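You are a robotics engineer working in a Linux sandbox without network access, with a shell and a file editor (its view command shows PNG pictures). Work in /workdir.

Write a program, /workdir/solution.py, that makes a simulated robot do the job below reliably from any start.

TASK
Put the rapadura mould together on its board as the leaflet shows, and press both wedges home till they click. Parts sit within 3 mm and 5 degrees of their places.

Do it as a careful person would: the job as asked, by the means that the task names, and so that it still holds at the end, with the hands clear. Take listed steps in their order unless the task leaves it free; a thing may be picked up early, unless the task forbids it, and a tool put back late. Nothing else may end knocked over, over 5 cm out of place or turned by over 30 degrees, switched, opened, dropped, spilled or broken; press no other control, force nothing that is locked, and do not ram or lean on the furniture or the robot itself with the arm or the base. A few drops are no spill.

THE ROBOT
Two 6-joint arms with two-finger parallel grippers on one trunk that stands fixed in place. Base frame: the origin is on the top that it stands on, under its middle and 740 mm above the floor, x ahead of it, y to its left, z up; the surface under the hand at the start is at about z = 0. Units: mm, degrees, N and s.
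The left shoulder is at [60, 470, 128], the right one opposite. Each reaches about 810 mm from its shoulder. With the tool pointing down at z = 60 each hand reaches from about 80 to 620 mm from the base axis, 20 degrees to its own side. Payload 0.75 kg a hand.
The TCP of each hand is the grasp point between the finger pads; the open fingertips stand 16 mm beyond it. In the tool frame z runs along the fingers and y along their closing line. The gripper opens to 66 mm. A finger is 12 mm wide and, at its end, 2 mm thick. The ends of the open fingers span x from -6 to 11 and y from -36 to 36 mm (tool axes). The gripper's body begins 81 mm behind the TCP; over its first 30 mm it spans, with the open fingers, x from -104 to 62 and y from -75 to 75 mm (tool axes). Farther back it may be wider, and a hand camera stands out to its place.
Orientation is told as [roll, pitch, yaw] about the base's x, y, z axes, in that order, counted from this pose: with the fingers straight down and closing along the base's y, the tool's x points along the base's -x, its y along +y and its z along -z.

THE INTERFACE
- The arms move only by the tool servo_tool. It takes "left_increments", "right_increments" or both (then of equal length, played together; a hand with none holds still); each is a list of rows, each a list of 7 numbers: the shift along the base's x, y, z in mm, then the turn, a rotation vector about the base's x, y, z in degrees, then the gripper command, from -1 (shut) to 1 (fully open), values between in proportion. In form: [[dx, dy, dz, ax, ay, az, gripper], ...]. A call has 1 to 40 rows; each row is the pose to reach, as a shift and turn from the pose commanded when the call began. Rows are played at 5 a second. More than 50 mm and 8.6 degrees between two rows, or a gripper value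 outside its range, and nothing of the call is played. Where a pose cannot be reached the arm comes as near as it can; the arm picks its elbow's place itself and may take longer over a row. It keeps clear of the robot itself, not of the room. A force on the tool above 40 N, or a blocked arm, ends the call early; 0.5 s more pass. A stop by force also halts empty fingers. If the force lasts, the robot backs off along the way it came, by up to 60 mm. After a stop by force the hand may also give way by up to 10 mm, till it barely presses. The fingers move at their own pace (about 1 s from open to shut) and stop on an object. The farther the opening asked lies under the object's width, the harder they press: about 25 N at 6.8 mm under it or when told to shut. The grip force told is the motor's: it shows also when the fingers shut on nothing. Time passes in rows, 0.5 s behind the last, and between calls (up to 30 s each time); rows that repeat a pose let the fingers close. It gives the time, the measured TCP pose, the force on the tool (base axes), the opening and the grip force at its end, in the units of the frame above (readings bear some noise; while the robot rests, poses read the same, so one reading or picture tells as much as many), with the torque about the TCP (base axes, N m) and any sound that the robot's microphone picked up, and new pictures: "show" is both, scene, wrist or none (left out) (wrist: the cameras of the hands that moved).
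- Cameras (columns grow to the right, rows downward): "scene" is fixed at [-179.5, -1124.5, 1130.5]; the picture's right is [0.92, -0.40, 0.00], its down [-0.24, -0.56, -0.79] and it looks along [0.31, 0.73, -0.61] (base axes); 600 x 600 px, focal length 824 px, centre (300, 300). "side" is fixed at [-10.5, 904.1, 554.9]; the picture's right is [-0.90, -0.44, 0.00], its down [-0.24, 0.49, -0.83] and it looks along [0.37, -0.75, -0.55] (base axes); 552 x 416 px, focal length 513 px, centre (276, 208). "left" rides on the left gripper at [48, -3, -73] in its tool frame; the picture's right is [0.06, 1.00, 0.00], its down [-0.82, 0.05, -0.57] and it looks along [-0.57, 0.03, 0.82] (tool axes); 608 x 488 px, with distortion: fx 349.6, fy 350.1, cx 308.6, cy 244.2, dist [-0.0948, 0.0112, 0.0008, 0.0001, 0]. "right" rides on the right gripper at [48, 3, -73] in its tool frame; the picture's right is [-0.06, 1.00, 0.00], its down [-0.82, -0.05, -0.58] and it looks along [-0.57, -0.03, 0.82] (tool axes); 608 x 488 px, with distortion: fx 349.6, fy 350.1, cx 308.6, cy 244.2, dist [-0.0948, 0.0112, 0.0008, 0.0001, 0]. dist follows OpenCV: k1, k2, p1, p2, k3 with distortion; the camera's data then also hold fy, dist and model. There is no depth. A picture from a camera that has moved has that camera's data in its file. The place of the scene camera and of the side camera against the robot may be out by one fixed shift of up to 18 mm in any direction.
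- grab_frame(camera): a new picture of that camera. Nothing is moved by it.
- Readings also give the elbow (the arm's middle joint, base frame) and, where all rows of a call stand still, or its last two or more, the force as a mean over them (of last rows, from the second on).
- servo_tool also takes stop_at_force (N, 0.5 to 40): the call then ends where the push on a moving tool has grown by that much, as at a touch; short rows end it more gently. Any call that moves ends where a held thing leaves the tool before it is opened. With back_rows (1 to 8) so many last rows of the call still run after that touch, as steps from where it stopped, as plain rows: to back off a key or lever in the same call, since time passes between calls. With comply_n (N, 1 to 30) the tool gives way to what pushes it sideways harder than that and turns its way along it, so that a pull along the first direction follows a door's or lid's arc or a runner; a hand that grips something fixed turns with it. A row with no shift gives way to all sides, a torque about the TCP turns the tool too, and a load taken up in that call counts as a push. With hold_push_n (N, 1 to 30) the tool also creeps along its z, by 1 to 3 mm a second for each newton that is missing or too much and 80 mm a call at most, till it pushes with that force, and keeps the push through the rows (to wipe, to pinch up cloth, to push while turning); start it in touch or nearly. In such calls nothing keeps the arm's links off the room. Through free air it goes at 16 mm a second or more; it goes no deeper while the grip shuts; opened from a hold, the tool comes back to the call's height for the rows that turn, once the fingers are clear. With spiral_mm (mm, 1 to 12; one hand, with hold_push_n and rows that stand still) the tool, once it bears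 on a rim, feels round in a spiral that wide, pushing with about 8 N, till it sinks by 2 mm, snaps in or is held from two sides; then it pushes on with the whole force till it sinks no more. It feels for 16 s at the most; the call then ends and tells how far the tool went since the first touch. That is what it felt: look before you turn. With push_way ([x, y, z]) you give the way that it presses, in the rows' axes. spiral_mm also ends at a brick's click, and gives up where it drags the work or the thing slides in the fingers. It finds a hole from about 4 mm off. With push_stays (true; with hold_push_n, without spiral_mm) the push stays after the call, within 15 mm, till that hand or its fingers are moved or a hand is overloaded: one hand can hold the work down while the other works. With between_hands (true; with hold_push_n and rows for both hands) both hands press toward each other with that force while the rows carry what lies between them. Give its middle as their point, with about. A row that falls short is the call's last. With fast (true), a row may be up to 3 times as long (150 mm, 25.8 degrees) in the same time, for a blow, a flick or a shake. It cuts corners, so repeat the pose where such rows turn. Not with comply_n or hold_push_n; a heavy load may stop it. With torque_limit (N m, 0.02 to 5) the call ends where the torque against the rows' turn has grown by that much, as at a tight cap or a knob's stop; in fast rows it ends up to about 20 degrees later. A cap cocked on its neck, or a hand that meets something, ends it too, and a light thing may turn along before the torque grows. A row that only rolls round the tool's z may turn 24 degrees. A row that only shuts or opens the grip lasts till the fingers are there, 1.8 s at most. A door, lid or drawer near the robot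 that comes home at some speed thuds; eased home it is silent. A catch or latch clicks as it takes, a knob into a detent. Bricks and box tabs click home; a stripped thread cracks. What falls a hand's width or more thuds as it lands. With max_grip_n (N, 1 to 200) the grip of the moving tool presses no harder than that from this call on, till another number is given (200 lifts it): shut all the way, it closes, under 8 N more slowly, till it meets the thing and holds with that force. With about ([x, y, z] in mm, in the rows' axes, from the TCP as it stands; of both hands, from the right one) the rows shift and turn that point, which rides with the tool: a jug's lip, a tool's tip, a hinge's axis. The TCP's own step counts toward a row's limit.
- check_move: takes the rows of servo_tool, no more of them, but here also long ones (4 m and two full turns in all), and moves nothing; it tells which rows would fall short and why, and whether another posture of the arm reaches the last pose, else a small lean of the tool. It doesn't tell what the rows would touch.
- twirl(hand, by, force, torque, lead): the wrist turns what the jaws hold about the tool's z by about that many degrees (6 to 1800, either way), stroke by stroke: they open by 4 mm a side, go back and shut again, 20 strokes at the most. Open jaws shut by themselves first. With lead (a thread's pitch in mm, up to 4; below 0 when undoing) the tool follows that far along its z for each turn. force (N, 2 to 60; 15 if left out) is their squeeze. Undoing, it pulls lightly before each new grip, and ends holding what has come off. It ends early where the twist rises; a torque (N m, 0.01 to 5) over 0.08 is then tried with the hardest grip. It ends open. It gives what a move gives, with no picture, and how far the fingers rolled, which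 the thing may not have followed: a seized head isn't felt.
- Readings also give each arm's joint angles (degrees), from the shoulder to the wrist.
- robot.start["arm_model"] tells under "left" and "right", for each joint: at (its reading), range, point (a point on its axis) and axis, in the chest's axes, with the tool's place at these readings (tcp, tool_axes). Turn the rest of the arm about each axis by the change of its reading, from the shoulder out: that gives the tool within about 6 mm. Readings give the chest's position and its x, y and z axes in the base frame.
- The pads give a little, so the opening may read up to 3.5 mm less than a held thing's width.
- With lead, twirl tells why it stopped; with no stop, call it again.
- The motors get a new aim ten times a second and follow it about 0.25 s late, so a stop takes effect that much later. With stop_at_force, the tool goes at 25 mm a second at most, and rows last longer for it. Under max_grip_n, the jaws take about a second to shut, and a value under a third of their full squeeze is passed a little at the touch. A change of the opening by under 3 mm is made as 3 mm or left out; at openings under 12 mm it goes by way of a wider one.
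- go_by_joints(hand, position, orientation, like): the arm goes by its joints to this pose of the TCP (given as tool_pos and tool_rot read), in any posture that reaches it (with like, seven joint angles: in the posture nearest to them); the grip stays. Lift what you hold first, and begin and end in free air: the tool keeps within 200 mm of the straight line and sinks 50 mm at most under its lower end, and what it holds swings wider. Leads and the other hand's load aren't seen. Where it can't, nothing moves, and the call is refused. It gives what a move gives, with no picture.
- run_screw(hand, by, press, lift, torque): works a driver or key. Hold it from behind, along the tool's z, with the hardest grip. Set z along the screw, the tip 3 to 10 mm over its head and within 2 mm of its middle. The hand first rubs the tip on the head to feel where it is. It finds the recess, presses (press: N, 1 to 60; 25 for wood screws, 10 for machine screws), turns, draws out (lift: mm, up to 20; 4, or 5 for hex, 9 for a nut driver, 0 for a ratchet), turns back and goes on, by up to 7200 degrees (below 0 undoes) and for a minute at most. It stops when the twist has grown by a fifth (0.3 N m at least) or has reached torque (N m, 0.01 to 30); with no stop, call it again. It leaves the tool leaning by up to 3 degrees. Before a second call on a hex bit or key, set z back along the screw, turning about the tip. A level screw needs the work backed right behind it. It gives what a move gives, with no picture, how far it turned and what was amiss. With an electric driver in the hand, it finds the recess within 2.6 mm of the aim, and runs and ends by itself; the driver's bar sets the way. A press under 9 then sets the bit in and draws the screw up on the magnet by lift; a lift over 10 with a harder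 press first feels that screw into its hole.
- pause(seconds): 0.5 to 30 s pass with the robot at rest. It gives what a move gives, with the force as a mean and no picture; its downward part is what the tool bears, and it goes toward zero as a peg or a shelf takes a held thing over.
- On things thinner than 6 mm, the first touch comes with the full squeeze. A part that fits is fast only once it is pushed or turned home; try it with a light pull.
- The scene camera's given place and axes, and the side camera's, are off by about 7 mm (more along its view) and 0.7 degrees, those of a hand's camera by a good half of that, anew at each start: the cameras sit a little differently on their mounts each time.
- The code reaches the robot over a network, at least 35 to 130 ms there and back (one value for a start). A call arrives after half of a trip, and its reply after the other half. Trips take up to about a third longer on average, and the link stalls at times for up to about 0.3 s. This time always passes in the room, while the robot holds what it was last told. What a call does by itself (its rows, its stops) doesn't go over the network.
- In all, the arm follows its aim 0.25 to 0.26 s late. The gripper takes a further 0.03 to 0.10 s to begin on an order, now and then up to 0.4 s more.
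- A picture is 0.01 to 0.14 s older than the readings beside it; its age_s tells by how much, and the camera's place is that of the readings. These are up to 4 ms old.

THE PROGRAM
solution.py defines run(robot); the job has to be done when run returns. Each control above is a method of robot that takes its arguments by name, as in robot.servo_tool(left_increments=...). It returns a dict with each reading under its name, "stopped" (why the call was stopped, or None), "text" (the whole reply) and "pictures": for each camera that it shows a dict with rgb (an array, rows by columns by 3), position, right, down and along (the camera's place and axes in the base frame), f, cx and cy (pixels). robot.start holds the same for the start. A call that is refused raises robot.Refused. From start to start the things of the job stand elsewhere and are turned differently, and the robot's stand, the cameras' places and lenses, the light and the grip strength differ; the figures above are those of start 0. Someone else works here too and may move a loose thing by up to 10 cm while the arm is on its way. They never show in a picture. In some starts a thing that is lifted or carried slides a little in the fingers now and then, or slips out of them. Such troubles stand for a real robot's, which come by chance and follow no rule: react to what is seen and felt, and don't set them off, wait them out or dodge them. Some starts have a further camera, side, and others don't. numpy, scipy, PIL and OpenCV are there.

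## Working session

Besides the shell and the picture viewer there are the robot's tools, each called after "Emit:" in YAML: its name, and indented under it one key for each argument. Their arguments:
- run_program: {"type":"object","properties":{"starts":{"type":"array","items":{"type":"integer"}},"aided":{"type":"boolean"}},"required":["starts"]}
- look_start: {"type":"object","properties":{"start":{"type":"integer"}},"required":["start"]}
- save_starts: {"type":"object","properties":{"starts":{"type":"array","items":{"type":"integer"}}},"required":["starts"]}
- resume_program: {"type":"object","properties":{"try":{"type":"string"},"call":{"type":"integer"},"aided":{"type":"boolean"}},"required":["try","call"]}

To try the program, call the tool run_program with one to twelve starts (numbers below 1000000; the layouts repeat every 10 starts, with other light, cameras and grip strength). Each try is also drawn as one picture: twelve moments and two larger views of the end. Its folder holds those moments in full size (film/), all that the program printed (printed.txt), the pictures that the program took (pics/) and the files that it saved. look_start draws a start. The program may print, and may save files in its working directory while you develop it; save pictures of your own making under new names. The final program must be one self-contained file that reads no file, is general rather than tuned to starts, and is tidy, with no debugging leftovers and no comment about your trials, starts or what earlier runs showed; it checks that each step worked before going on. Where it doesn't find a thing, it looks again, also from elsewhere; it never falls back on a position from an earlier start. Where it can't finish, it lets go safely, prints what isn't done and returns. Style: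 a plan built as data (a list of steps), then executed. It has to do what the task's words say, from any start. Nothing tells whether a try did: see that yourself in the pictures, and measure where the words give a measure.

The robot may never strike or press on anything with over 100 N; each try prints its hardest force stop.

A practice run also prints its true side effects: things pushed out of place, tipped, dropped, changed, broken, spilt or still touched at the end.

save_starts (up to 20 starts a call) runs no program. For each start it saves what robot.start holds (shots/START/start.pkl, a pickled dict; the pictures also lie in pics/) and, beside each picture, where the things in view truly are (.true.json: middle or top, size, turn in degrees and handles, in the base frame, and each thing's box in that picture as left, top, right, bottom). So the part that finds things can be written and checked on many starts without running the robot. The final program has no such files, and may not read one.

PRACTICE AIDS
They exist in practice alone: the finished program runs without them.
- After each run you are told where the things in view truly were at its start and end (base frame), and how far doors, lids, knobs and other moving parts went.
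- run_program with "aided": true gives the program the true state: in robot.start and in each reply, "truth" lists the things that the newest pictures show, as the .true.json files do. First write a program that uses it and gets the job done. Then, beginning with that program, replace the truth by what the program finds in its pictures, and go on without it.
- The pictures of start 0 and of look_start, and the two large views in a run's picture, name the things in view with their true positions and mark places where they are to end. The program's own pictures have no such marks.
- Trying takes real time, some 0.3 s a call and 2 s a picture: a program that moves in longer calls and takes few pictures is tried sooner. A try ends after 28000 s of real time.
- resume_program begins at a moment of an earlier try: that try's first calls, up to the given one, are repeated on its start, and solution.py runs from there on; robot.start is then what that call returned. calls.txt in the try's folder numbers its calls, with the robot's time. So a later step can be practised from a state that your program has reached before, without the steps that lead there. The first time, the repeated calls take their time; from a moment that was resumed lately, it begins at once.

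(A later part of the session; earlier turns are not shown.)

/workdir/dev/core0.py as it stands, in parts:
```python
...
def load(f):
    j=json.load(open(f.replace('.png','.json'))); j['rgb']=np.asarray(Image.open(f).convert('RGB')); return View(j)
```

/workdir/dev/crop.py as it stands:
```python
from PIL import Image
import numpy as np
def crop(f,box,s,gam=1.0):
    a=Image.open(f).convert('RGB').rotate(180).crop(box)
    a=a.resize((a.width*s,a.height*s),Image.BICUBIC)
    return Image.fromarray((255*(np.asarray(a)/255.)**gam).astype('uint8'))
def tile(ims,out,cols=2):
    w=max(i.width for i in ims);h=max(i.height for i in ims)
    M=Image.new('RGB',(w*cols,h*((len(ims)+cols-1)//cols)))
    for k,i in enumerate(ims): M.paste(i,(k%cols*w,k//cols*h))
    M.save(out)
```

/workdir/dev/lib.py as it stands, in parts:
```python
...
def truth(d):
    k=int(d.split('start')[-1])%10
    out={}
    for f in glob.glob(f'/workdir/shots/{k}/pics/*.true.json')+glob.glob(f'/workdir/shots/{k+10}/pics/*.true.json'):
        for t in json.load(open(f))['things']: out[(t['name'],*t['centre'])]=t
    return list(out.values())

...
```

```bash
cd /workdir; ls; wc -l src/* dev/*.py; cat src/p1_geometry.py src/p2_shapes.py
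```

```text
dev
pics
runs
shots
solution.py
src
start0
v
   16 src/logger.py
   88 src/p1_geometry.py
   95 src/p2_shapes.py
  176 src/p2_vision.py
  153 src/p3_arm.py
   57 src/p4_estimate.py
    6 src/stub_est.py
   12 src/x_check.py
   11 src/x_fric.py
   18 src/x_survey.py
   23 dev/an1.py
   11 dev/an2.py
   12 dev/an3.py
   19 dev/an4.py
    9 dev/an5.py
   25 dev/an6.py
   27 dev/an7.py
   49 dev/ba.py
   50 dev/ba2.py
  121 dev/core0.py
   11 dev/crop.py
   42 dev/exp_base.py
   22 dev/explore_base.py
   55 dev/fing.py
   20 dev/fing2.py
   40 dev/fing3.py
   33 dev/kin.py
   35 dev/lib.py
   16 dev/mont.py
   39 dev/rough.py
   38 dev/t_board.py
   13 dev/t_cls.py
   29 dev/t_col.py
   28 dev/t_det.py
 1399 total
"""Puts the rapadura mould together: long slats, cross slats, then the two wedges.

Everything is found with the hand cameras, by fitting the parts' edges to the
pictures. The same fits keep an estimate of how far each arm truly lies from its
readings. Poses are 4x4 matrices in the base frame; units are mm and degrees.
"""
from dataclasses import dataclass
from functools import cached_property

import cv2
import numpy as np
from numpy.linalg import inv, norm


class Trouble(Exception):
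    """A step did not work."""


# ---------------------------------------------------------------- geometry

def turn(vector):
    return cv2.Rodrigues(np.radians(np.array(vector, float)))[0]


def turn_of(rotation):
    return np.degrees(cv2.Rodrigues(rotation[:3, :3])[0].ravel())


def squared_up(rotation):
    left, _, right = np.linalg.svd(rotation)
    return left @ right


def pose(position=(0, 0, 0), rotation=np.eye(3)):
    matrix = np.eye(4)
    matrix[:3, :3], matrix[:3, 3] = rotation, position
    return matrix


def placed(x=0, y=0, z=0, yaw=0, pitch=0, roll=0):
    return pose((x, y, z), turn((0, 0, yaw)) @ turn((0, pitch, 0)) @ turn((roll, 0, 0)))


def nudge(six):
    return pose(six[:3], turn(six[3:]))


def nudge_of(matrix):
    return np.r_[matrix[:3, 3], turn_of(matrix)]


def shifted(matrix, x=0, y=0, z=0):
    return pose((x, y, z)) @ matrix


def apply(matrix, points):
    return np.asarray(points) @ matrix[:3, :3].T + matrix[:3, 3]


def yaw_of(matrix):
    return np.degrees(np.arctan2(matrix[1, 0], matrix[0, 0]))


def wrapped(angle, period=360):
    return (angle + period / 2) % period - period / 2


def difference(goal, start):
    """Shift and turn, in base axes, that lead from one pose to another."""
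    return np.r_[goal[:3, 3] - start[:3, 3], turn_of(goal[:3, :3] @ start[:3, :3].T)]


def between(start, goal, shift, angle):
    """Poses along the straight way to the goal, at most `shift` and `angle` apart."""
    way = difference(goal, start)
    count = int(np.ceil(max(norm(way[:3]) / shift, norm(way[3:]) / angle, 1e-6)))
    return [pose(start[:3, 3] + way[:3] * share, turn(way[3:] * share) @ start[:3, :3])
            for share in np.arange(1, count + 1) / count]


DOWN = pose(rotation=np.diag([-1.0, 1.0, -1.0]))


def hand(*place, **named):
    """The pose of a tool that points down, turned as `placed` does."""
    return placed(*place, **named) @ DOWN


# ---------------------------------------------------------------- shapes

class Prism:
    """A polygon drawn out along one axis."""

    def __init__(self, profile, axis, low, high):
        self.profile, self.axis, self.low, self.high = np.array(profile, float), axis, low, high
        self.plane = [k for k in range(3) if k != axis]
        first, last = (np.insert(self.profile, axis, at, axis=1) for at in (low, high))
        self.corners = np.concatenate([first, last])
        self.edges = np.concatenate([np.stack(pair, 1) for pair in (
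            (first, last), (first, np.roll(first, 1, 0)), (last, np.roll(last, 1, 0)))])

    def hides(self, points, eye):
        """Which of the points lie behind the prism, seen from the eye."""
        def cross(a, b):
            return a[..., 0] * b[..., 1] - a[..., 1] * b[..., 0]

        def nonzero(values):
            return np.where(np.abs(values) < 1e-9, 1e-9, values)

        rays = eye - points
        ends = (np.array([[self.low], [self.high]]) - points[:, self.axis]) / nonzero(rays[:, self.axis])
        enter = np.maximum(ends.min(0), 0.4 / norm(rays, axis=1))
        leave = np.minimum(ends.max(0), 1)
        sides = np.roll(self.profile, -1, 0) - self.profile
        to_sides, flat = self.profile - points[:, None, self.plane], rays[:, None, self.plane]
        slant = nonzero(cross(flat, sides))
        depth, share = cross(to_sides, sides) / slant, cross(to_sides, flat) / slant
        hits = (share >= 0) & (share < 1) & (depth > enter[:, None])
        return (leave > enter) & ((hits.sum(1) % 2 == 1) | (hits & (depth < leave[:, None])).any(1))


class Shape:
    """A part. Its origin is on its foot, x runs along it and z points up."""

    def __init__(self, name, colour, prisms):
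        self.name, self.colour, self.prisms = name, colour, prisms
        self.edges = np.concatenate([prism.edges for prism in prisms])
        self.corners = np.concatenate([prism.corners for prism in prisms])
        self.low, self.high = self.corners.min(0), self.corners.max(0)
        self.middle, self.size = (self.low + self.high) / 2, self.high - self.low


def block(x0, x1, y0, y1, z0, z1):
    return Prism([(x0, z0), (x1, z0), (x1, z1), (x0, z1)], 1, y0, y1)


def slots(middles, top, floor, half_width, chamfer=(0, 0)):
    """The outline of slots in a level edge, from high x to low x."""
    flank = [(half_width + chamfer[0], top), (half_width, top - chamfer[1]), (half_width, floor)]
    flank = flank if chamfer[0] else flank[1:]
    outline = flank + [(-x, z) for x, z in reversed(flank)]
    return [(middle + x, z) for middle in sorted(middles, reverse=True) for x, z in outline]


GROOVES = (66, 0, -66)
NOTCHES = (-105, -35, 35, 105)
BOARD_TOP, GROOVE_FLOOR, LUG_TOP = 28.8, 23.9, 54.8


def board_prisms():
    grooved = [(-110, 0), (110, 0), (110, BOARD_TOP),
               *slots(GROOVES, BOARD_TOP, GROOVE_FLOOR, 6.55, (1.5, 1.5)), (-110, BOARD_TOP)]
    stop = [(-138, BOARD_TOP), (-112.4, BOARD_TOP), (-112.4, LUG_TOP - 4.7), (-117.1, LUG_TOP), (-138, LUG_TOP)]
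    ramp = [(121.8, BOARD_TOP), (150, BOARD_TOP), (150, LUG_TOP), (126.6, LUG_TOP)]
    return [Prism(grooved, 0, -141.1, 141.1),
            block(141.1, 175, -110, 110, 0, BOARD_TOP), block(-175, -141.1, -110, 110, 0, BOARD_TOP),
            Prism(stop, 1, 17, 49), Prism(stop, 1, -49, -17), Prism(ramp, 1, 15, 51), Prism(ramp, 1, -51, -15)]


BOARD = Shape("board", "brown", board_prisms())
LONG = Shape("long slat", "brown", [Prism(
    [(-140, 0), (140, 0), (140, 41), *slots(NOTCHES, 41, 22.5, 6.7, (2, 2.5)), (-140, 41)], 1, -6, 6)])
CROSS = Shape("cross slat", "yellow", [Prism(
    [(-92, 36), (92, 36), (92, 0), *slots(GROOVES, 0, 18.5, 6.7), (-92, 0)], 1, -6, 6)])
WEDGE = Shape("wedge", "red", [Prism([(0, 0), (9, 0), (21.3, 62), (0, 62)], 1, -15, 15)])

# The outline of one shut finger in tool axes, as its camera sees it: far flank, tip, near flank, root.
FINGER = np.array([(-26.8, 6.8, -52), (-2, -0.1, 16.6), (8, 0.35, 17.7), (17.8, 23.6, -33.2),
                   (23.2, 70, -40.5), (-26.8, 70, -62)])


def finger_outlines(opening):
    return [(FINGER + (0, opening / 2, 0)) * (1, side, 1) for side in (1, -1)]


class Fingers:
    """The sharp outline of both fingers, as a shape to fit."""
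    prisms = ()

    def __init__(self, opening):
        self.edges = np.concatenate([np.stack([line[:3], line[1:4]], 1) for line in finger_outlines(opening)])
```

```bash
cd /workdir; cat src/p2_vision.py
```

```text
# ---------------------------------------------------------------- pictures

def camera_pose(picture):
    axes = np.transpose([picture[key] for key in ("right", "down", "along")])
    return pose(picture["position"], squared_up(axes))


class View:
    """One picture of a hand camera. Points and poses are in the camera's axes."""

    def __init__(self, picture):
        self.rgb = cv2.GaussianBlur(picture["rgb"].astype(np.float32), (0, 0), 0.7)
        self.size = np.array(self.rgb.shape[1::-1])
        self.focal = np.array([picture["f"], picture.get("fy", picture["f"])])
        self.centre = np.array([picture["cx"], picture["cy"]]) - 0.5
        self.distortion = picture.get("dist", np.zeros(5))
        self.clear = np.pad(np.ones(self.size[::-1] - 8, np.uint8), 4)

    def project(self, points):
        x, y = (np.clip(points[..., k] / np.maximum(points[..., 2], 1e-3), -1.6, 1.6) for k in (0, 1))
        k1, k2, p1, p2, k3 = self.distortion
        r = x * x + y * y
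        gain = 1 + r * (k1 + r * (k2 + r * k3))
        bent = (x * gain + 2 * p1 * x * y + p2 * (r + 2 * x * x), y * gain + 2 * p2 * x * y + p1 * (r + 2 * y * y))
        return np.stack(bent, -1) * self.focal + self.centre

    def cover(self, outline, margin):
        """Leaves out of sight what lies within the outline, or `margin` pixels from it."""
        dense = np.concatenate(np.linspace(outline, np.roll(outline, -1, 0), 12, axis=1))
        pixels = [self.project(dense).round().astype(np.int32)]
        cv2.fillPoly(self.clear, pixels, 0)
        cv2.polylines(self.clear, pixels, True, 0, 2 * margin)

    def sees(self, points):
        column, row = np.moveaxis(np.clip(self.project(points).round().astype(int), 0, self.size - 1), -1, 0)
        return (self.clear[row, column] > 0) & (points[..., 2] > 15)

    @staticmethod
    def sample(image, pixels):
        return cv2.remap(image, pixels.astype(np.float32), None, cv2.INTER_LINEAR, borderMode=cv2.BORDER_REPLICATE)

    @cached_property
    def colours(self):
        """For each part colour, how much every pixel looks like it (-1 to 1), judged against the table."""
        tone = np.log(cv2.GaussianBlur(self.rgb, (0, 0), 0.8) + 8)
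        hues = tone[..., :2] - tone[..., 1:]
        bright = hues[(self.clear > 0) & (tone[..., 1] > np.log(80))]
        table = np.array([0.1, 0.18])
        for radius in (0.13, 0.1, 0.07):
            near = bright[norm(bright - table, axis=1) < radius]
            table = np.median(near, axis=0) if len(near) > 3000 else table
        red, yellow = np.moveaxis(hues - table, -1, 0)
        around = cv2.medianBlur(self.rgb[..., 1].astype(np.uint8), 101)
        light = tone[..., 1] - np.log(around + 8.0)
        likeness = {"brown": np.minimum((red - 0.14) / 0.05, (0.52 - red + yellow) / 0.1),
                    "yellow": np.minimum((light - 0.16) / 0.06, (yellow - red - 0.025) / 0.02),
                    "red": (red - yellow - 0.48) / 0.1}
        return {name: np.clip(values, -1, 1).astype(np.float32) for name, values in likeness.items()}

    def edge_points(self, shape, place, blockers, gap=7):
        """Points on the shape's visible edges, about `gap` pixels apart, and the edges' directions."""
        starts, spans = shape.edges[:, 0], shape.edges[:, 1] - shape.edges[:, 0]
        counts = np.ceil(norm(spans, axis=1)).astype(int)
        edge = np.repeat(np.arange(len(counts)), counts)
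        index = np.concatenate([np.arange(count) + 0.5 for count in counts])
        steps = spans[edge] / counts[edge, None]
        points = starts[edge] + steps * index[:, None]
        pitch = norm(self.project(apply(place, points + steps)) - self.project(apply(place, points)), axis=1)
        off_corners = np.minimum(index, counts[edge] - index) * pitch > 3
        chosen = np.flatnonzero(self.sees(apply(place, points)) & off_corners)
        chosen = chosen[np.diff(np.cumsum(pitch[chosen]) // gap, prepend=-1) > 0]
        for other, other_place in [(shape, place), *blockers]:
            for prism in other.prisms:
                local = apply(inv(other_place) @ place, points[chosen])
                chosen = chosen[~prism.hides(local, inv(other_place)[:3, 3])]
        return points[chosen], steps[chosen]

    def steps_across(self, pixels, normals, reach):
        """Offsets and clearness (0 to 1) of the colour steps along each normal."""
        offsets = np.arange(-reach - 2, reach + 2.1, 0.5)
        lines = pixels[:, None] + offsets[:, None] * normals[:, None]
        tangents = normals[:, None, ::-1] * (-1, 1)
        profile = np.mean([self.sample(self.rgb, lines + side * tangents) for side in (-3, -1.5, 0, 1.5, 3)], 0)
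        slope = norm(profile[:, 3:] - profile[:, :-3], axis=2) / 1.5
        contrast = (slope / (norm(profile[:, 3:] + profile[:, :-3], axis=2) / 2 + 30))[:, 1:-1]
        before, peak, after = slope[:, :-2], slope[:, 1:-1], slope[:, 2:]
        found = offsets[1:-4] + 0.75 + 0.25 * (before - after) / np.minimum(before - 2 * peak + after, -1e-9)
        clearness = np.where((peak > before) & (peak >= after), contrast ** 2 / (contrast ** 2 + 0.035 ** 2), 0)
        best = np.argsort(-clearness, axis=1)[:, :3 + reach // 4]
        return np.take_along_axis(found, best, 1), np.take_along_axis(clearness, best, 1)


@dataclass
class Fit:
    """A shape laid over a picture: its pose in the camera's axes and how well its edges are met."""
    place: np.ndarray
    change: np.ndarray
    spread: np.ndarray
    score: float = 0.0
    count: int = 0


SCATTER = np.vstack([np.zeros(6), np.random.default_rng(0).normal(size=(47, 6))])
# Rounds of a fit: number of starts, their scatter, and the first and last tolerance in pixels.
FIT_ROUNDS = ((48, 1.0, 7, 2), (24, 0.6, 5, 1.5), (1, 0, 2, 1.2), (1, 0, 1.5, 0.9))


def fit_shape(view, shape, guess, spread, blockers=()):
    """Fits the shape's edges to the picture. `spread` is the covariance of a nudge to the guess."""
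    firmness, root = inv(spread), np.linalg.cholesky(spread)
    change = np.zeros(6)
    for starts, scatter, coarse, fine in FIT_ROUNDS:
        points, directions = view.edge_points(shape, guess @ nudge(change), blockers)
        if len(points) < 8:
            return Fit(guess, np.zeros(6), spread)

        def pixels_at(six, where=points):
            return view.project(apply(guess @ nudge(six), where))

        pixels = pixels_at(change)
        normals = (pixels_at(change, points + 0.1 * directions) - pixels)[:, ::-1] * (-1, 1)
        normals /= norm(normals, axis=1, keepdims=True) + 1e-12
        slopes = np.column_stack([((pixels_at(change + 0.01 * unit) - pixels) * normals).sum(1) / 0.01
                                  for unit in np.eye(6)])
        reach = min(2.5 * coarse + 2 * scatter * np.percentile(norm(slopes @ root, axis=1), 90), 60)
        offsets, clearness = view.steps_across(pixels, normals, int(reach))
        trials = scatter * SCATTER[:starts] @ root.T
        for tolerance in np.geomspace(coarse, fine, 8):
            misses = offsets - (trials @ slopes.T)[:, :, None]
            weights = clearness * np.exp(-0.5 * (misses / tolerance) ** 2)
            aims = offsets[np.arange(len(points)), weights.argmax(2)]
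            weights = weights.max(2)
            weighted = weights[:, None] * slopes.T / (2 * tolerance) ** 2
            information = weighted @ slopes + firmness
            trials = np.linalg.solve(information, weighted @ aims[..., None] - (firmness @ change)[:, None])[..., 0]
        changes = change + trials
        best = np.argmax(weights.sum(1) / 4 - (changes @ firmness * changes).sum(1) / 2)
        change = changes[best]
    return Fit(guess @ nudge(change), change, inv(information[best]), weights[best].mean(), len(points))


def leeway(sigmas, pivot=(0, 0, 0)):
    """The covariance of a nudge whose turns go about the pivot."""
    lever = np.eye(6)
    lever[:3, 3:] = np.radians(np.cross(pivot, np.eye(3)).T)
    return lever @ np.diag(np.square(sigmas)) @ lever.T


def colour_matches(view, camera, colour, footprint, heights, region, yaws, most):
    """Places (x, y, yaw) in the region where a body of that colour and footprint may stand."""
    pitch = np.clip(min(footprint) / 8, 2.5, 5)
    x, y = np.meshgrid(np.arange(*region[:2], pitch), np.arange(*region[2:], pitch))
    layers = [apply(inv(camera), np.dstack([x, y, np.full_like(x, z)])) for z in heights]
    filled = np.min([view.sample(view.colours[colour], view.project(layer)) * view.sees(layer) for layer in layers], 0)

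    def outside(dx, dy, yaw, size):
        along, across = turn((0, 0, -yaw))[:2, :2] @ np.stack([dx.ravel(), dy.ravel()])
        return np.maximum(np.abs(along) - size[0] / 2, np.abs(across) - size[1] / 2).reshape(dx.shape)

    half = int((norm(footprint) / 2 + 10) / pitch)
    span = np.arange(-half, half + 1) * pitch
    scores = []
    for yaw in yaws:
        distance = outside(*np.meshgrid(span, span), yaw, footprint)
        body, halo = (distance < 0) & (distance > -40), (distance > 1) & (distance < 4 * pitch)
        kernel = (body / body.sum() - 0.5 * halo / halo.sum()).astype(np.float32)
        scores.append(cv2.filter2D(filled, -1, kernel, borderType=cv2.BORDER_CONSTANT))
    score, best_yaw = np.max(scores, 0), np.asarray(yaws)[np.argmax(scores, 0)]
    matches = []
    while len(matches) < most and score.max() > 0.55:
        at = np.unravel_index(score.argmax(), score.shape)
        matches.append((x[at], y[at], best_yaw[at]))
        score[outside(x - x[at], y - y[at], best_yaw[at], np.multiply(footprint, (1.6, 1))) < 10] = 0
    return matches
```

```bash
cd /workdir; cat src/p3_arm.py src/p4_estimate.py src/logger.py
```

```text
# ---------------------------------------------------------------- arms

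class Chain:
    """Kinematics of one arm."""
    JOINTS = [0, 1, 3, 4, 5, 6]

    def __init__(self, model, chest):
        self.zero, self.limits, points, axes = (
            np.array(model[key], float)[self.JOINTS] for key in ("at", "range", "point", "axis"))
        self.points = points + chest
        self.axes = axes / norm(axes, axis=1, keepdims=True)
        self.tool = pose(np.add(model["tcp"], chest), squared_up(np.transpose(model["tool_axes"])))

    def forward(self, joints):
        """The tool's pose, and its change per degree of each joint."""
        link, axes, points = np.eye(4), [], []
        for axis, point, angle in zip(self.axes, self.points, joints - self.zero):
            axes.append(link[:3, :3] @ axis)
            points.append(apply(link, point))
            rotation = turn(axis * angle)
            link = link @ pose(point - rotation @ point, rotation)
        tool = link @ self.tool
        levers = np.radians(np.cross(axes, tool[:3, 3] - points))
        return tool, np.vstack([levers.T, np.transpose(axes)])

    def solve(self, goal, joints):
        """Joint angles near the given ones that reach the goal, or None."""
        joints = np.array(joints, float)
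        for _ in range(40):
            tool, slopes = self.forward(joints)
            miss = difference(goal, tool)
            if norm(miss) < 0.005:
                return joints
            step = np.linalg.solve(slopes.T @ slopes + 1e-4 * np.eye(6), slopes.T @ miss)
            joints += step * min(1, 15 / np.abs(step).max())
        return None


class Friction:
    """Learns how far each joint trails its command: a sag, and a band to either side of it."""

    def __init__(self):
        self.state = np.array([[0, 0.13], [0, 0.98], [-0.28, 0.37], [0, 0.15], [-0.15, 0.28], [0, 0.14]])
        self.spread = np.array([np.diag([0.25, 0.15 * band]) ** 2 for band in self.state[:, 1]])

    @staticmethod
    def terms(sense, reach):
        return np.column_stack([np.ones(6), sense * [1, 0.36 + 0.0016 * reach, 1, 1, 1, 1]])

    def lead(self, sense, reach):
        """How far the command has to lie ahead for joints that move in the given senses."""
        shoulder_sag = np.array([0, 0.96 - 0.0045 * reach, 0, 0, 0, 0])
        return shoulder_sag + (self.terms(sense, reach) * self.state).sum(1)

    def learn(self, lag, sense, reach, travel):
        surprise = np.clip(lag - self.lead(sense, reach), -1, 1)
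        drift = 0.03 + 0.005 * min(travel, 50)
        for joint, terms in enumerate(self.terms(sense, reach)):
            spread = self.spread[joint]
            spread += np.diag([drift, 0.1 * drift]) ** 2
            if sense[joint]:
                gain = spread @ terms / (terms @ spread @ terms + 0.18 ** 2)
                self.state[joint] += gain * surprise[joint]
                spread -= np.outer(gain, terms @ spread)


class Arm:
    """Moves one hand through true poses, making up for joint friction and reading errors."""
    ELBOW = 2
    FULL_OPENING = 66.0

    def __init__(self, robot, side, estimate):
        self.robot, self.side, self.estimate = robot, side, estimate
        self.chain = Chain(robot.start["arm_model"][side], np.array(robot.start["chest position"]))
        self.friction = Friction()
        self.note(robot.start)
        self.aim = self.resting_aim()
        self.mount = inv(self.reading) @ camera_pose(robot.start["pictures"][side])
        self.grip_command = 1.0
        self.held = None

    def note(self, reply):
        self.reply = reply
        roll, pitch, yaw = reply[self.side + "_tool_rot"]
        self.reading = hand(*reply[self.side + "_tool_pos"], yaw, pitch, roll)
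        rounded = np.array(reply[self.side + "_joint angles"])[Chain.JOINTS]
        exact = self.chain.solve(self.reading, rounded)
        self.joints = rounded if exact is None else exact
        self.opening = reply[self.side + "_opening"]
        self.force = np.array(reply[self.side + "_wrist_force"])

    @property
    def tool(self):
        return self.estimate.tool(self)

    def joints_for(self, goal, near=None):
        """Readings at which the tool truly is at the goal, or None where it is out of reach."""
        offsets = self.estimate.joint_offsets(self)
        joints = self.chain.solve(goal, (self.joints if near is None else near) + offsets)
        if joints is None:
            return None
        joints -= offsets
        low, high = self.chain.limits.T
        inside = np.all((joints > low + 3) & (joints < high - 3)) and joints[self.ELBOW] > 22
        return joints if inside else None

    def reach_of(self, tool):
        return norm(tool[:2, 3] - self.chain.points[0, :2])

    def resting_aim(self):
        sag = self.friction.lead(np.zeros(6), self.reach_of(self.reading))
        return self.chain.forward(self.joints + sag)[0]

    def follow(self, path, touching=False, **options):
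        """Plays the poses of the path, one a row."""
        start = rest = joints = self.joints
        sense, aims = np.zeros(6), [self.aim]
        for goal in path:
            joints = self.joints_for(goal, joints)
            if joints is None:
                raise Trouble(f"the {self.side} arm cannot reach {goal[:3, 3].round()}")
            gap = joints - rest
            sense = np.where(np.abs(gap) > 0.06, np.sign(gap), np.where(gap * sense >= 0, sense, 0))
            rest = np.where(sense != 0, joints, rest)
            command = rest + self.friction.lead(sense, self.reach_of(goal))
            aims += between(aims[-1], self.chain.forward(command)[0], 48, 8.3)
        for first in range(1, len(aims), 40):
            if self.send(aims[first:first + 40], **options):
                break
        travel = np.abs(self.joints - start)
        self.estimate.age(self, travel)
        if not touching and not self.reply["stopped"]:
            self.friction.learn(command - self.joints, sense, self.reach_of(self.reading), travel.max())
        return self.reply["stopped"]

    def send(self, aims, **options):
        rows = [[*difference(aim, self.aim).tolist(), self.grip_command] for aim in aims]
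        self.note(self.robot.servo_tool(**{self.side + "_increments": rows}, **options))
        self.aim = self.reading if self.reply["stopped"] else aims[-1]
        return self.reply["stopped"]

    def go(self, *goals, step=35, **options):
        """Moves in straight lines through the goals, `step` mm a row."""
        path = [self.tool]
        for goal in goals:
            path += between(path[-1], goal, step, step / 5)
        return self.follow(path[1:] + path[-1:], **options)

    def grip(self, opening):
        self.grip_command = 2 * opening / self.FULL_OPENING - 1
        self.send([self.aim] * 2)


# ---------------------------------------------------------------- calibration

class Estimate:
    """A Kalman filter on each arm's joint offsets and camera mount, and on the board's place."""
    FIRST = {"left": 0, "right": 12}

    def __init__(self):
        arm = [1, 1.2, 1.2, 2.5, 2.5, 2.5, 2.5, 2.5, 5, 0.4, 0.4, 0.4]
        self.state = np.zeros(27)
        self.spread = np.diag(np.square(arm + arm + [15, 15, 3]))

    def joint_offsets(self, arm):
        return self.state[self.FIRST[arm.side]:][:6]

    def tool(self, arm):
        return arm.chain.forward(arm.joints + self.joint_offsets(arm))[0]

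    def mount(self, arm):
        return arm.mount @ nudge(self.state[self.FIRST[arm.side]:][6:12])

    def camera(self, arm):
        return self.tool(arm) @ self.mount(arm)

    @property
    def board(self):
        x, y, yaw = self.state[24:]
        return placed(x, y, 0, yaw)

    def suppose_board(self, place):
        self.state[24:] = *place[:2, 3], yaw_of(place)

    def age(self, arm, travel):
        """The offsets change a little with every move."""
        joints = self.FIRST[arm.side] + np.arange(6)
        self.spread[joints, joints] += np.array([0.3, 1, 1, 1, 2, 1]) * (0.001 + 0.002 * travel + 0.0005 * travel.max())

    def fit(self, view, shape, place_now, freedom, blockers=()):
        """Fits a shape whose pose in the camera's axes is expected at place_now().

        `freedom` is the covariance of how far the shape may lie from there for reasons of its own.
        """
        state, guess, slopes = self.state, place_now(), []
        for unit in np.eye(len(state)):
            self.state = state + 0.02 * unit
            slopes.append(nudge_of(inv(guess) @ place_now()) / 0.02)
        self.state = state
        link = self.spread @ np.array(slopes)
        spread = np.transpose(slopes) @ link + freedom
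        fit = fit_shape(view, shape, guess, spread, blockers)
        fit.gain, fit.gained = link @ inv(spread), spread - fit.spread
        return fit

    def absorb(self, fit):
        self.state = self.state + fit.gain @ fit.change
        self.spread = self.spread - fit.gain @ fit.gained @ fit.gain.T


import pickle as _pickle, time as _time
class _Logged:
    def __init__(s, robot):
        s._r=robot; s.start=robot.start; s.Refused=robot.Refused; s.log=[('start',{},s._strip(robot.start))]
    def _strip(s,o):
        o=dict(o); o['pictures']={k:{a:b for a,b in p.items() if a!='rgb'} for k,p in (o.get('pictures') or {}).items()}; return o
    def __getattr__(s,name):
        def call(**kw):
            o=getattr(s._r,name)(**kw); s.log.append((name,kw,s._strip(o))); return o
        return call
_run=run
def run(robot):
    np.set_printoptions(suppress=True,linewidth=200,precision=1)
    r=_Logged(robot)
    try: _run(r)
    finally: _pickle.dump(r.log,open('log.pkl','wb'))
```

```bash
cd /workdir; cat dev/lib.py dev/t_det.py dev/t_board.py; ls runs runs/*/ | head -80
```

```text
import sys,pickle,json,glob,os,time
import numpy as np
from PIL import Image
sys.path.insert(0,'/workdir/dev')
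from crop import tile
np.set_printoptions(suppress=True,linewidth=220,precision=2)
def src(*names):
    return ''.join(open(f'/workdir/src/{n}.py').read() for n in names)
def load_log(d):
    log=pickle.load(open(d+'/log.pkl','rb'))
    files={c:sorted(glob.glob(f'{d}/pics/*_{c}.png'),key=lambda f:int(f.split('/')[-1].split('_')[0])) for c in ('left','right','scene','side')}
    for k,(name,kw,o) in enumerate(log):
        for cam,p in o['pictures'].items():
            if not files[cam]: continue
            f=files[cam].pop(0); p['file']=f; p['rgb']=np.asarray(Image.open(f).convert('RGB'))
            assert np.allclose(json.load(open(f.replace('.png','.json')))['position'],p['position']),f
    return log
SURVEY=sorted(glob.glob('/workdir/runs/00[67]_start*'),key=lambda d:int(d.split('start')[-1]))
def truth(d):
    k=int(d.split('start')[-1])%10
    out={}
    for f in glob.glob(f'/workdir/shots/{k}/pics/*.true.json')+glob.glob(f'/workdir/shots/{k+10}/pics/*.true.json'):
        for t in json.load(open(f))['things']: out[(t['name'],*t['centre'])]=t
    return list(out.values())

def draw(view,items,scale=1.,gam=.7,text='',mask=True):
    import cv2
    im=(255*(view.rgb/255.)**gam).astype(np.uint8)
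    if mask: im[cv2.morphologyEx(view.clear,cv2.MORPH_GRADIENT,np.ones((2,2),np.uint8))>0]=(255,0,255)
    im=cv2.resize(im,None,fx=scale,fy=scale,interpolation=cv2.INTER_CUBIC)
    for k,(shape,T) in enumerate(items):
        P,_=view.edge_points(shape,T,items[:k]+items[k+1:],gap=5)
        for u in view.project(P@T[:3,:3].T+T[:3,3]): cv2.circle(im,tuple(np.round(((u+.5)*scale-.5)*16).astype(int).tolist()),10,(0,255,255),-1,cv2.LINE_AA,4)
    im=np.ascontiguousarray(im[::-1,::-1]); cv2.putText(im,text,(4,14),0,.45,(255,255,0),1,cv2.LINE_AA)
    return Image.fromarray(im)
from lib import *
exec(src('p1_geometry','p2_shapes','p2_vision','p3_arm','p4_estimate'))
C=pickle.load(open('dev/survey_cams.pkl','rb')); ims=[]; rows=[]
HOLD=Shape('holder','',[block(-20,35,-22,22,-6,16)])
for d in SURVEY:
    log=load_log(d); TR=truth(d); bx=370 if int(d.split('t')[-1])%10 in (0,1,3) else 320
    for k,s,sc,cam,clear in C[d]:
        if k<6: continue
        v=View(log[k][2]['pictures'][s]); v.clear=clear.copy(); items=[]
        for sh,hs,reg,z0 in ([(LONG,(4,20,40),(100,650,300,700),0)] if k<9 else [(CROSS,(36,),(0,620,-380,120),0),(WEDGE,(42,66),(350,700,-330,120),6)]):
            t0=time.time()
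            for x,y,yaw in colour_matches(v,cam,sh.colour,sh.size[:2]*([.8,1] if sh is WEDGE else 1),hs,reg,range(0,180,15 if sh is WEDGE else 3),5):
                best=None
                for flip in ((0,180) if sh is WEDGE else (0,)):
                    g=inv(cam)@placed(x,y,z0,yaw+flip)@placed(-sh.middle[0])
                    f=fit_shape(v,sh,g,leeway((3,3,1,1,2,12),(10,0,50)) if sh is WEDGE else leeway((10,3,1,.5,.3,2)),[(HOLD,g)] if sh is WEDGE else [])
                    if best is None or f.score>best.score: other=best; best=f
                    else: other=f
                W=cam@best.place; c=apply(W,sh.middle); th=min((t for t in TR if t['name']==sh.name),key=lambda t:norm(c-t['centre']))
                e=turn((0,0,-th['yaw']))@(c-th['centre']); ey=wrapped(yaw_of(W)-th['yaw'],360 if sh is WEDGE else 180)
                rows.append((sh.name,d[-7:],k,best.score,best.count,e,ey,np.sqrt(np.diag(best.spread))[[0,1,5]],other.score if sh is WEDGE else 0,turn_of(placed(yaw=-yaw_of(W))@W))); items.append((sh,best.place))
                if (norm(e)>12 or abs(ey)>10) and best.score>.5: ims.append(draw(v,[(sh,best.place)],.6,text=f'{d[-7:]} {k} {best.score:.2f} {best.count}'))
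for n in ('long slat','cross slat','wedge'):
    R=[r for r in rows if r[0]==n]; good=[r for r in R if norm(r[5])<12 and abs(r[6])<10]; bad=[r for r in R if not any(r is g for g in good)]
    print(n,len(good),len(bad),'score',np.percentile([r[3] for r in good],[0,5,25,50,90]),'err',np.mean([r[5] for r in good],0),np.std([r[5] for r in good],0),np.std([r[6] for r in good]).round(2),'tilt',np.mean([r[9] for r in good],0))
    for r in bad: print('   bad',r[1],r[2],round(r[3],2),r[4],r[5],round(r[6]),r[7],round(r[8],2))
    if n=='wedge': print(np.percentile([r[3]-r[8] for r in good],[0,5,25,50]))
if ims: tile(ims[:15],'v/m.png',5)
from lib import *
exec(src('p1_geometry','p2_shapes','p2_vision','p3_arm','p4_estimate'))
def brown(v):
    t=np.log(cv2.GaussianBlur(v.rgb,(0,0),1.2)+8); return np.clip((t[...,0]-t[...,1]-0.28)/0.08,-1,1).astype(np.float32)
def search(v,cam,m,size,heights,region,yaws,step=4):
    xs,ys=np.arange(region[0],region[1],step),np.arange(region[2],region[3],step); X,Y=np.meshgrid(xs,ys); L=[]
    for z in heights:
        P=apply(inv(cam),np.stack([X,Y,np.full(X.shape,z)],-1)); L.append(v.sample(m,v.project(P))*v.sees(P))
    O=np.min(L,0); best=(-1,)
    r=np.arange(-60,61)*step; KX,KY=np.meshgrid(r,r)
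    for yaw in yaws:
        c,s=np.cos(np.radians(yaw)),np.sin(np.radians(yaw)); d=np.maximum(abs(c*KX+s*KY)-size[0]/2,abs(c*KY-s*KX)-size[1]/2)
        K=np.where(d<0,1.,np.where(d<20,-1.,0))*(d>-40); S=cv2.filter2D(O,-1,(K/abs(K).sum()).astype(np.float32),borderType=cv2.BORDER_CONSTANT); i=np.unravel_index(S.argmax(),S.shape)
        if S[i]>best[0]: best=(S[i],X[i],Y[i],yaw)
    return best
ims=[];OUT={}
for d in SURVEY:
    log=load_log(d)
    class Rb: start=log[0][2]
    est=Estimate(); A={s:Arm(Rb,s,est) for s in ('left','right')}; found=False; print(d); views=[]
    order=[1,3,2,4,5,6,7,8,9,10,11,12,13,14]; seen=set()
    for k in order:
        o=log[k][2]; s=next(iter(o['pictures'])); a=A[s]; q=a.joints; a.note(o); est.age(a,abs(a.joints-q)); v=View(o['pictures'][s])
        if s not in seen:
            f=est.fit(v,Fingers(a.opening),lambda:inv(est.mount(a)),[.1,.1,.1,.02,.02,.02]); est.absorb(f); seen.add(s)
        for l in finger_outlines(a.opening): v.cover(apply(inv(est.mount(a)),l),7)
        if k==1: continue
        if not found:
            b=search(v,est.camera(a),brown(v),(350,220),(5,28),(150,600,-100,400),range(-120,-59,2)); est.suppose_board(placed(b[1],b[2],0,b[3])); found=True
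        f=est.fit(v,BOARD,lambda:inv(est.camera(a))@est.board,[.3,.3,.3,.06,.06,.06]); c0=est.camera(a)
        z=f.change@inv(f.gained+f.spread)@f.change
        if f.score>.45 and f.count>40: est.absorb(f)
        if len(sys.argv)>1 and d.endswith('t'+sys.argv[1]): ims.append(draw(v,[(BOARD,f.place)],.75,text=f'{k} {f.score:.2f}')); print(k,s,round(f.score,2),f.count,'z2',z.round(1),difference(est.camera(a),c0),est.joint_offsets(a))
        views.append((k,s,round(float(f.score),2),est.camera(a),v.clear))
    OUT[d]=views
    print('  search',np.round(b,2),'board',est.state[24:],'L',est.state[:6],'R',est.state[12:18],[v[2] for v in views])
pickle.dump(OUT,open('dev/survey_cams.pkl','wb'))
if ims: tile(ims[:12],'v/m.png',4)
runs:
002_start0
003_start0
004_start0
004_start13
005_start0
006_start0
006_start1
007_start16
007_start17
007_start2
007_start3
007_start4
007_start5
007_start6
007_start7
007_start8
007_start9
008_start1
008_start5
008_start7
008_start9
009_start4
010_start4

runs/002_start0/:
calls.txt
film
film.png
log.pkl
pics
printed.txt
solution.py

runs/003_start0/:
calls.txt
film
film.png
log.pkl
pics
printed.txt
solution.py

runs/004_start0/:
calls.txt
film
film.png
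log.pkl
pics
printed.txt
solution.py

runs/004_start13/:
calls.txt
film
film.png
log.pkl
pics
printed.txt
solution.py

runs/005_start0/:
calls.txt
film
film.png
pics
printed.txt
solution.py

runs/006_start0/:
calls.txt
film
film.png
log.pkl
pics
printed.txt
solution.py

runs/006_start1/:
calls.txt
```

View /workdir/start0/pics/000_scene.png

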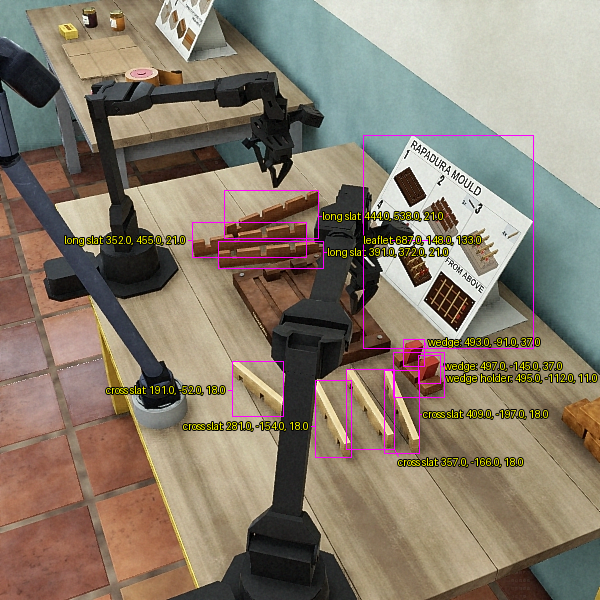

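```bash
cd /workdir; cat src/x_survey.py; cat runs/006_start0/calls.txt | cut -c1-200; python3 - <<'E'
import sys; sys.path.insert(0,'dev')
from lib import *
for k in range(10):
    T=truth(f'start{k}')
    print(k)
    for t in sorted(T,key=lambda t:t['name']): print('  ',t['name'],np.round(t['centre']).astype(int).tolist(),round(t['yaw']),t.get('size') if k==0 else '')
E
python3 - <<'E'
import pickle
s=pickle.load(open('/workdir/shots/0/start.pkl','rb'))
print(s.keys()); print(s['arm_model'])
E
```

```text
def run(robot):
    est=Estimate(); L=Arm(robot,'left',est); R=Arm(robot,'right',est)
    def see(A,*p):
        T=hand(*p); s=A.go(T,show='wrist'); print(A.side[0],p,difference(A.tool,T),s or '')
    see(R,330,-330,260,0,25)
    see(L,300,170,280,0,0)
    see(L,360,300,230,-90,0)
    see(L,360,230,140,-90,0)
    see(L,370,130,150,0,0)
    see(L,380,440,300,-90,20)
    see(L,380,540,300,-90,10)
    see(L,330,450,300,0,20)
    see(R,330,-220,280,90,15)
    see(R,330,-130,220,90,8)
    see(R,200,-130,280,90,10)
    see(R,220,-130,280,0,10)
    see(R,400,-130,230,0,0)
    see(R,370,-50,170,90,0)
1 2.2 s servo_tool
2 4.0 s servo_tool
3 7.4 s servo_tool
4 9.1 s servo_tool
5 12.5 s servo_tool
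6 16.1 s servo_tool
7 17.5 s servo_tool
8 20.9 s servo_tool
9 24.4 s servo_tool
10 26.1 s servo_tool
11 27.9 s servo_tool
12 31.3 s servo_tool
13 33.3 s servo_tool
14 36.7 s servo_tool
0
   cross slat [191, -52, 18] -72 [184.0, 12.0, 36.0]
   cross slat [281, -154, 18] -94 [184.0, 12.0, 36.0]
   cross slat [357, -166, 18] -92 [184.0, 12.0, 36.0]
   cross slat [409, -197, 18] -102 [184.0, 12.0, 36.0]
   leaflet [687, 148, 133] -86 [420.0, 193.0, 265.0]
   long slat [391, 372, 21] -13 [280.0, 12.0, 41.0]
   long slat [352, 455, 21] -6 [280.0, 12.0, 41.0]
   long slat [444, 538, 21] 13 [280.0, 12.0, 41.0]
   wedge [493, -91, 37] -86 [21.0, 30.0, 62.0]
   wedge [497, -145, 37] -86 [21.0, 30.0, 62.0]
   wedge holder [495, -112, 11] -86 [110.0, 44.0, 22.0]
1
   cross slat [172, -160, 18] -122 
   cross slat [311, -138, 18] -108 
   cross slat [403, -197, 18] -91 
   cross slat [434, -160, 18] -90 
   leaflet [665, 135, 133] -87 
   long slat [348, 397, 21] 1 
   long slat [351, 469, 21] 1 
   long slat [453, 532, 21] -6 
   wedge [502, -146, 37] -61 
   wedge [528, -194, 37] -61 
   wedge [528, -193, 37] -61 
   wedge holder [512, -165, 11] -61 
2
   cross slat [165, -191, 18] -91 
   cross slat [253, -165, 18] -103 
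   cross slat [316, -138, 18] -87 
   cross slat [429, -132, 18] -81 
   leaflet [620, 141, 133] -93 
   long slat [341, 362, 21] 3 
   long slat [455, 434, 21] -13 
   long slat [402, 539, 21] -9 
   wedge [507, -131, 37] -94 
   wedge [503, -185, 37] -94 
   wedge holder [505, -153, 11] -94 
3
   cross slat [211, -189, 18] -114 
   cross slat [337, -159, 18] -80 
   cross slat [409, -191, 18] -91 
   cross slat [461, -138, 18] -87 
   leaflet [694, 76, 133] -95 
   long slat [328, 348, 21] -1 
   long slat [459, 423, 21] 8 
   long slat [437, 539, 21] 10 
   wedge [520, -37, 37] -99 
   wedge [512, -90, 37] -99 
   wedge holder [517, -58, 11] -99 
4
   cross slat [99, -71, 18] -92 
   cross slat [168, -96, 18] -71 
   cross slat [273, -154, 18] -85 
   cross slat [392, -194, 18] -72 
   cross slat [98, -71, 18] -92 
   cross slat [272, -154, 18] -85 
   leaflet [638, 197, 133] -93 
   long slat [328, 357, 21] 5 
   long slat [376, 453, 21] 2 
   long slat [341, 544, 21] 11 
   long slat [341, 543, 21] 11 
   wedge [471, -8, 37] -108 
   wedge [454, -59, 37] -108 
   wedge holder [465, -28, 11] -108 
5
   cross slat [113, -142, 18] -90 
   cross slat [191, -143, 18] -83 
   cross slat [242, -133, 18] -88 
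   cross slat [294, -141, 18] -80 
   leaflet [657, 151, 133] -92 
   long slat [322, 376, 21] -14 
   long slat [395, 465, 21] -1 
   long slat [393, 523, 21] -2 
   wedge [463, -91, 37] -92 
   wedge [461, -145, 37] -92 
   wedge holder [462, -113, 11] -92 
6
   cross slat [131, -106, 18] -128 
   cross slat [225, -160, 18] -95 
   cross slat [440, -170, 18] -85 
   cross slat [281, -155, 18] -87 
   leaflet [637, 172, 133] -94 
   long slat [354, 375, 21] 3 
   long slat [374, 442, 21] -1 
   long slat [358, 521, 21] -13 
   wedge [555, -104, 37] -126 
   wedge [524, -148, 37] -126 
   wedge holder [543, -122, 11] -126 
7
   cross slat [170, -33, 18] -81 
   cross slat [258, -138, 18] -81 
   cross slat [333, -135, 18] -91 
   cross slat [400, -141, 18] -78 
   leaflet [618, 242, 133] -94 
   long slat [331, 375, 21] 0 
   long slat [310, 434, 21] -3 
   long slat [357, 512, 21] 11 
   rapadura block [658, -385, 51] -82 
   rapadura block [655, -420, 17] -93 
   rapadura block [660, -350, 17] -86 
   wedge [488, -53, 37] -109 
   wedge [471, -104, 37] -109 
   wedge holder [481, -73, 11] -109 
8
   cross slat [113, -137, 18] -103 
   cross slat [181, -157, 18] -100 
   cross slat [268, -139, 18] -70 
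   cross slat [395, -161, 18] -60 
   leaflet [622, 192, 133] -91 
   long slat [311, 364, 21] 6 
   long slat [341, 437, 21] 0 
   long slat [337, 478, 21] 3 
   wedge [524, -97, 37] -91 
   wedge [523, -151, 37] -91 
   wedge holder [523, -118, 11] -91 
9
   cross slat [127, -67, 18] -72 
   cross slat [253, -155, 18] -88 
   cross slat [212, -152, 18] -88 
   cross slat [468, -107, 18] -110 
   leaflet [626, 218, 133] -85 
   long slat [345, 361, 21] -4 
   long slat [309, 433, 21] -11 
   long slat [400, 531, 21] -3 
   rapadura block [658, -385, 51] -82 
   rapadura block [655, -420, 17] -93 
   rapadura block [660, -350, 17] -86 
   wedge [550, -64, 37] -83 
   wedge [557, -117, 37] -83 
dict_keys(['stopped', 'text', 't', 'left_tool_pos', 'left_tool_rot', 'left_wrist_force', 'left_wrist_torque', 'left_opening', 'left_gripper_force', 'left_joint angles', 'left_elbow', 'right_tool_pos', 'right_tool_rot', 'right_wrist_force', 'right_wrist_torque', 'right_opening', 'right_gripper_force', 'right_joint angles', 'right_elbow', 'chest position', 'chest axes', 'pictures', 'arm_model'])
{'left': {'at': [27.08, -3.87, 0.0, 86.68, -0.06, 97.86, 26.93], 'range': [[-175.0, 175.0], [-104.0, 70.0], [0.0, 0.0], [2.0, 178.0], [-175.0, 175.0], [-105.0, 126.0], [-175.0, 175.0]], 'point': [[60.0, 470.0, -48.0], [60.0, 470.0, 0.0], [60.0, 470.0, 0.0], [94.9, 452.2, 303.4], [271.5, 361.8, 328.4], [359.9, 316.7, 340.9], [358.8, 317.3, 236.2]], 'axis': [[0.0, 0.0, -1.0], [0.4553, 0.8903, 0.0], [0.0, 0.0, 0.0], [0.4553, 0.8903, 0.0], [-0.8833, 0.4517, -0.1252], [0.4552, 0.8904, 0.001], [0.01, -0.0062, 0.9999]], 'slides': [False, False, False, False, False, False, False], 'tcp': [358.0, 317.9, 141.2], 'tool_axes': [[-1.0, 0.0017, 0.0092], [0.0018, 1.0, 0.0062], [-0.0092, 0.0062, -0.9999]]},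 'right': {'at': [53.41, 25.65, 0.0, 52.97, 0.05, 102.21, 53.36], 'range': [[-175.0, 175.0], [-104.0, 70.0], [0.0, 0.0], [2.0, 178.0], [-175.0, 175.0], [-105.0, 126.0], [-175.0, 175.0]], 'point': [[60.0, -470.0, -48.0], [60.0, -470.0, 0.0], [60.0, -470.0, 0.0], [169.4, -322.6, 244.7], [286.3, -165.2, 284.1], [344.7, -86.5, 303.9], [343.7, -87.6, 199.1]], 'axis': [[0.0, 0.0, 1.0], [-0.803, 0.596, 0.0], [0.0, 0.0, 0.0], [-0.803, 0.596, 0.0], [0.5843, 0.7872, 0.1973], [-0.8031, 0.5959, 0.0009], [-0.0093, -0.0111, -0.9999]], 'slides': [False, False, False, False, False, False, False], 'tcp': [342.9, -88.7, 104.1], 'tool_axes': [[-1.0, -0.0003, 0.0085], [-0.0004, 0.9999, -0.0111], [-0.0085, -0.0111, -0.9999]]}}
```

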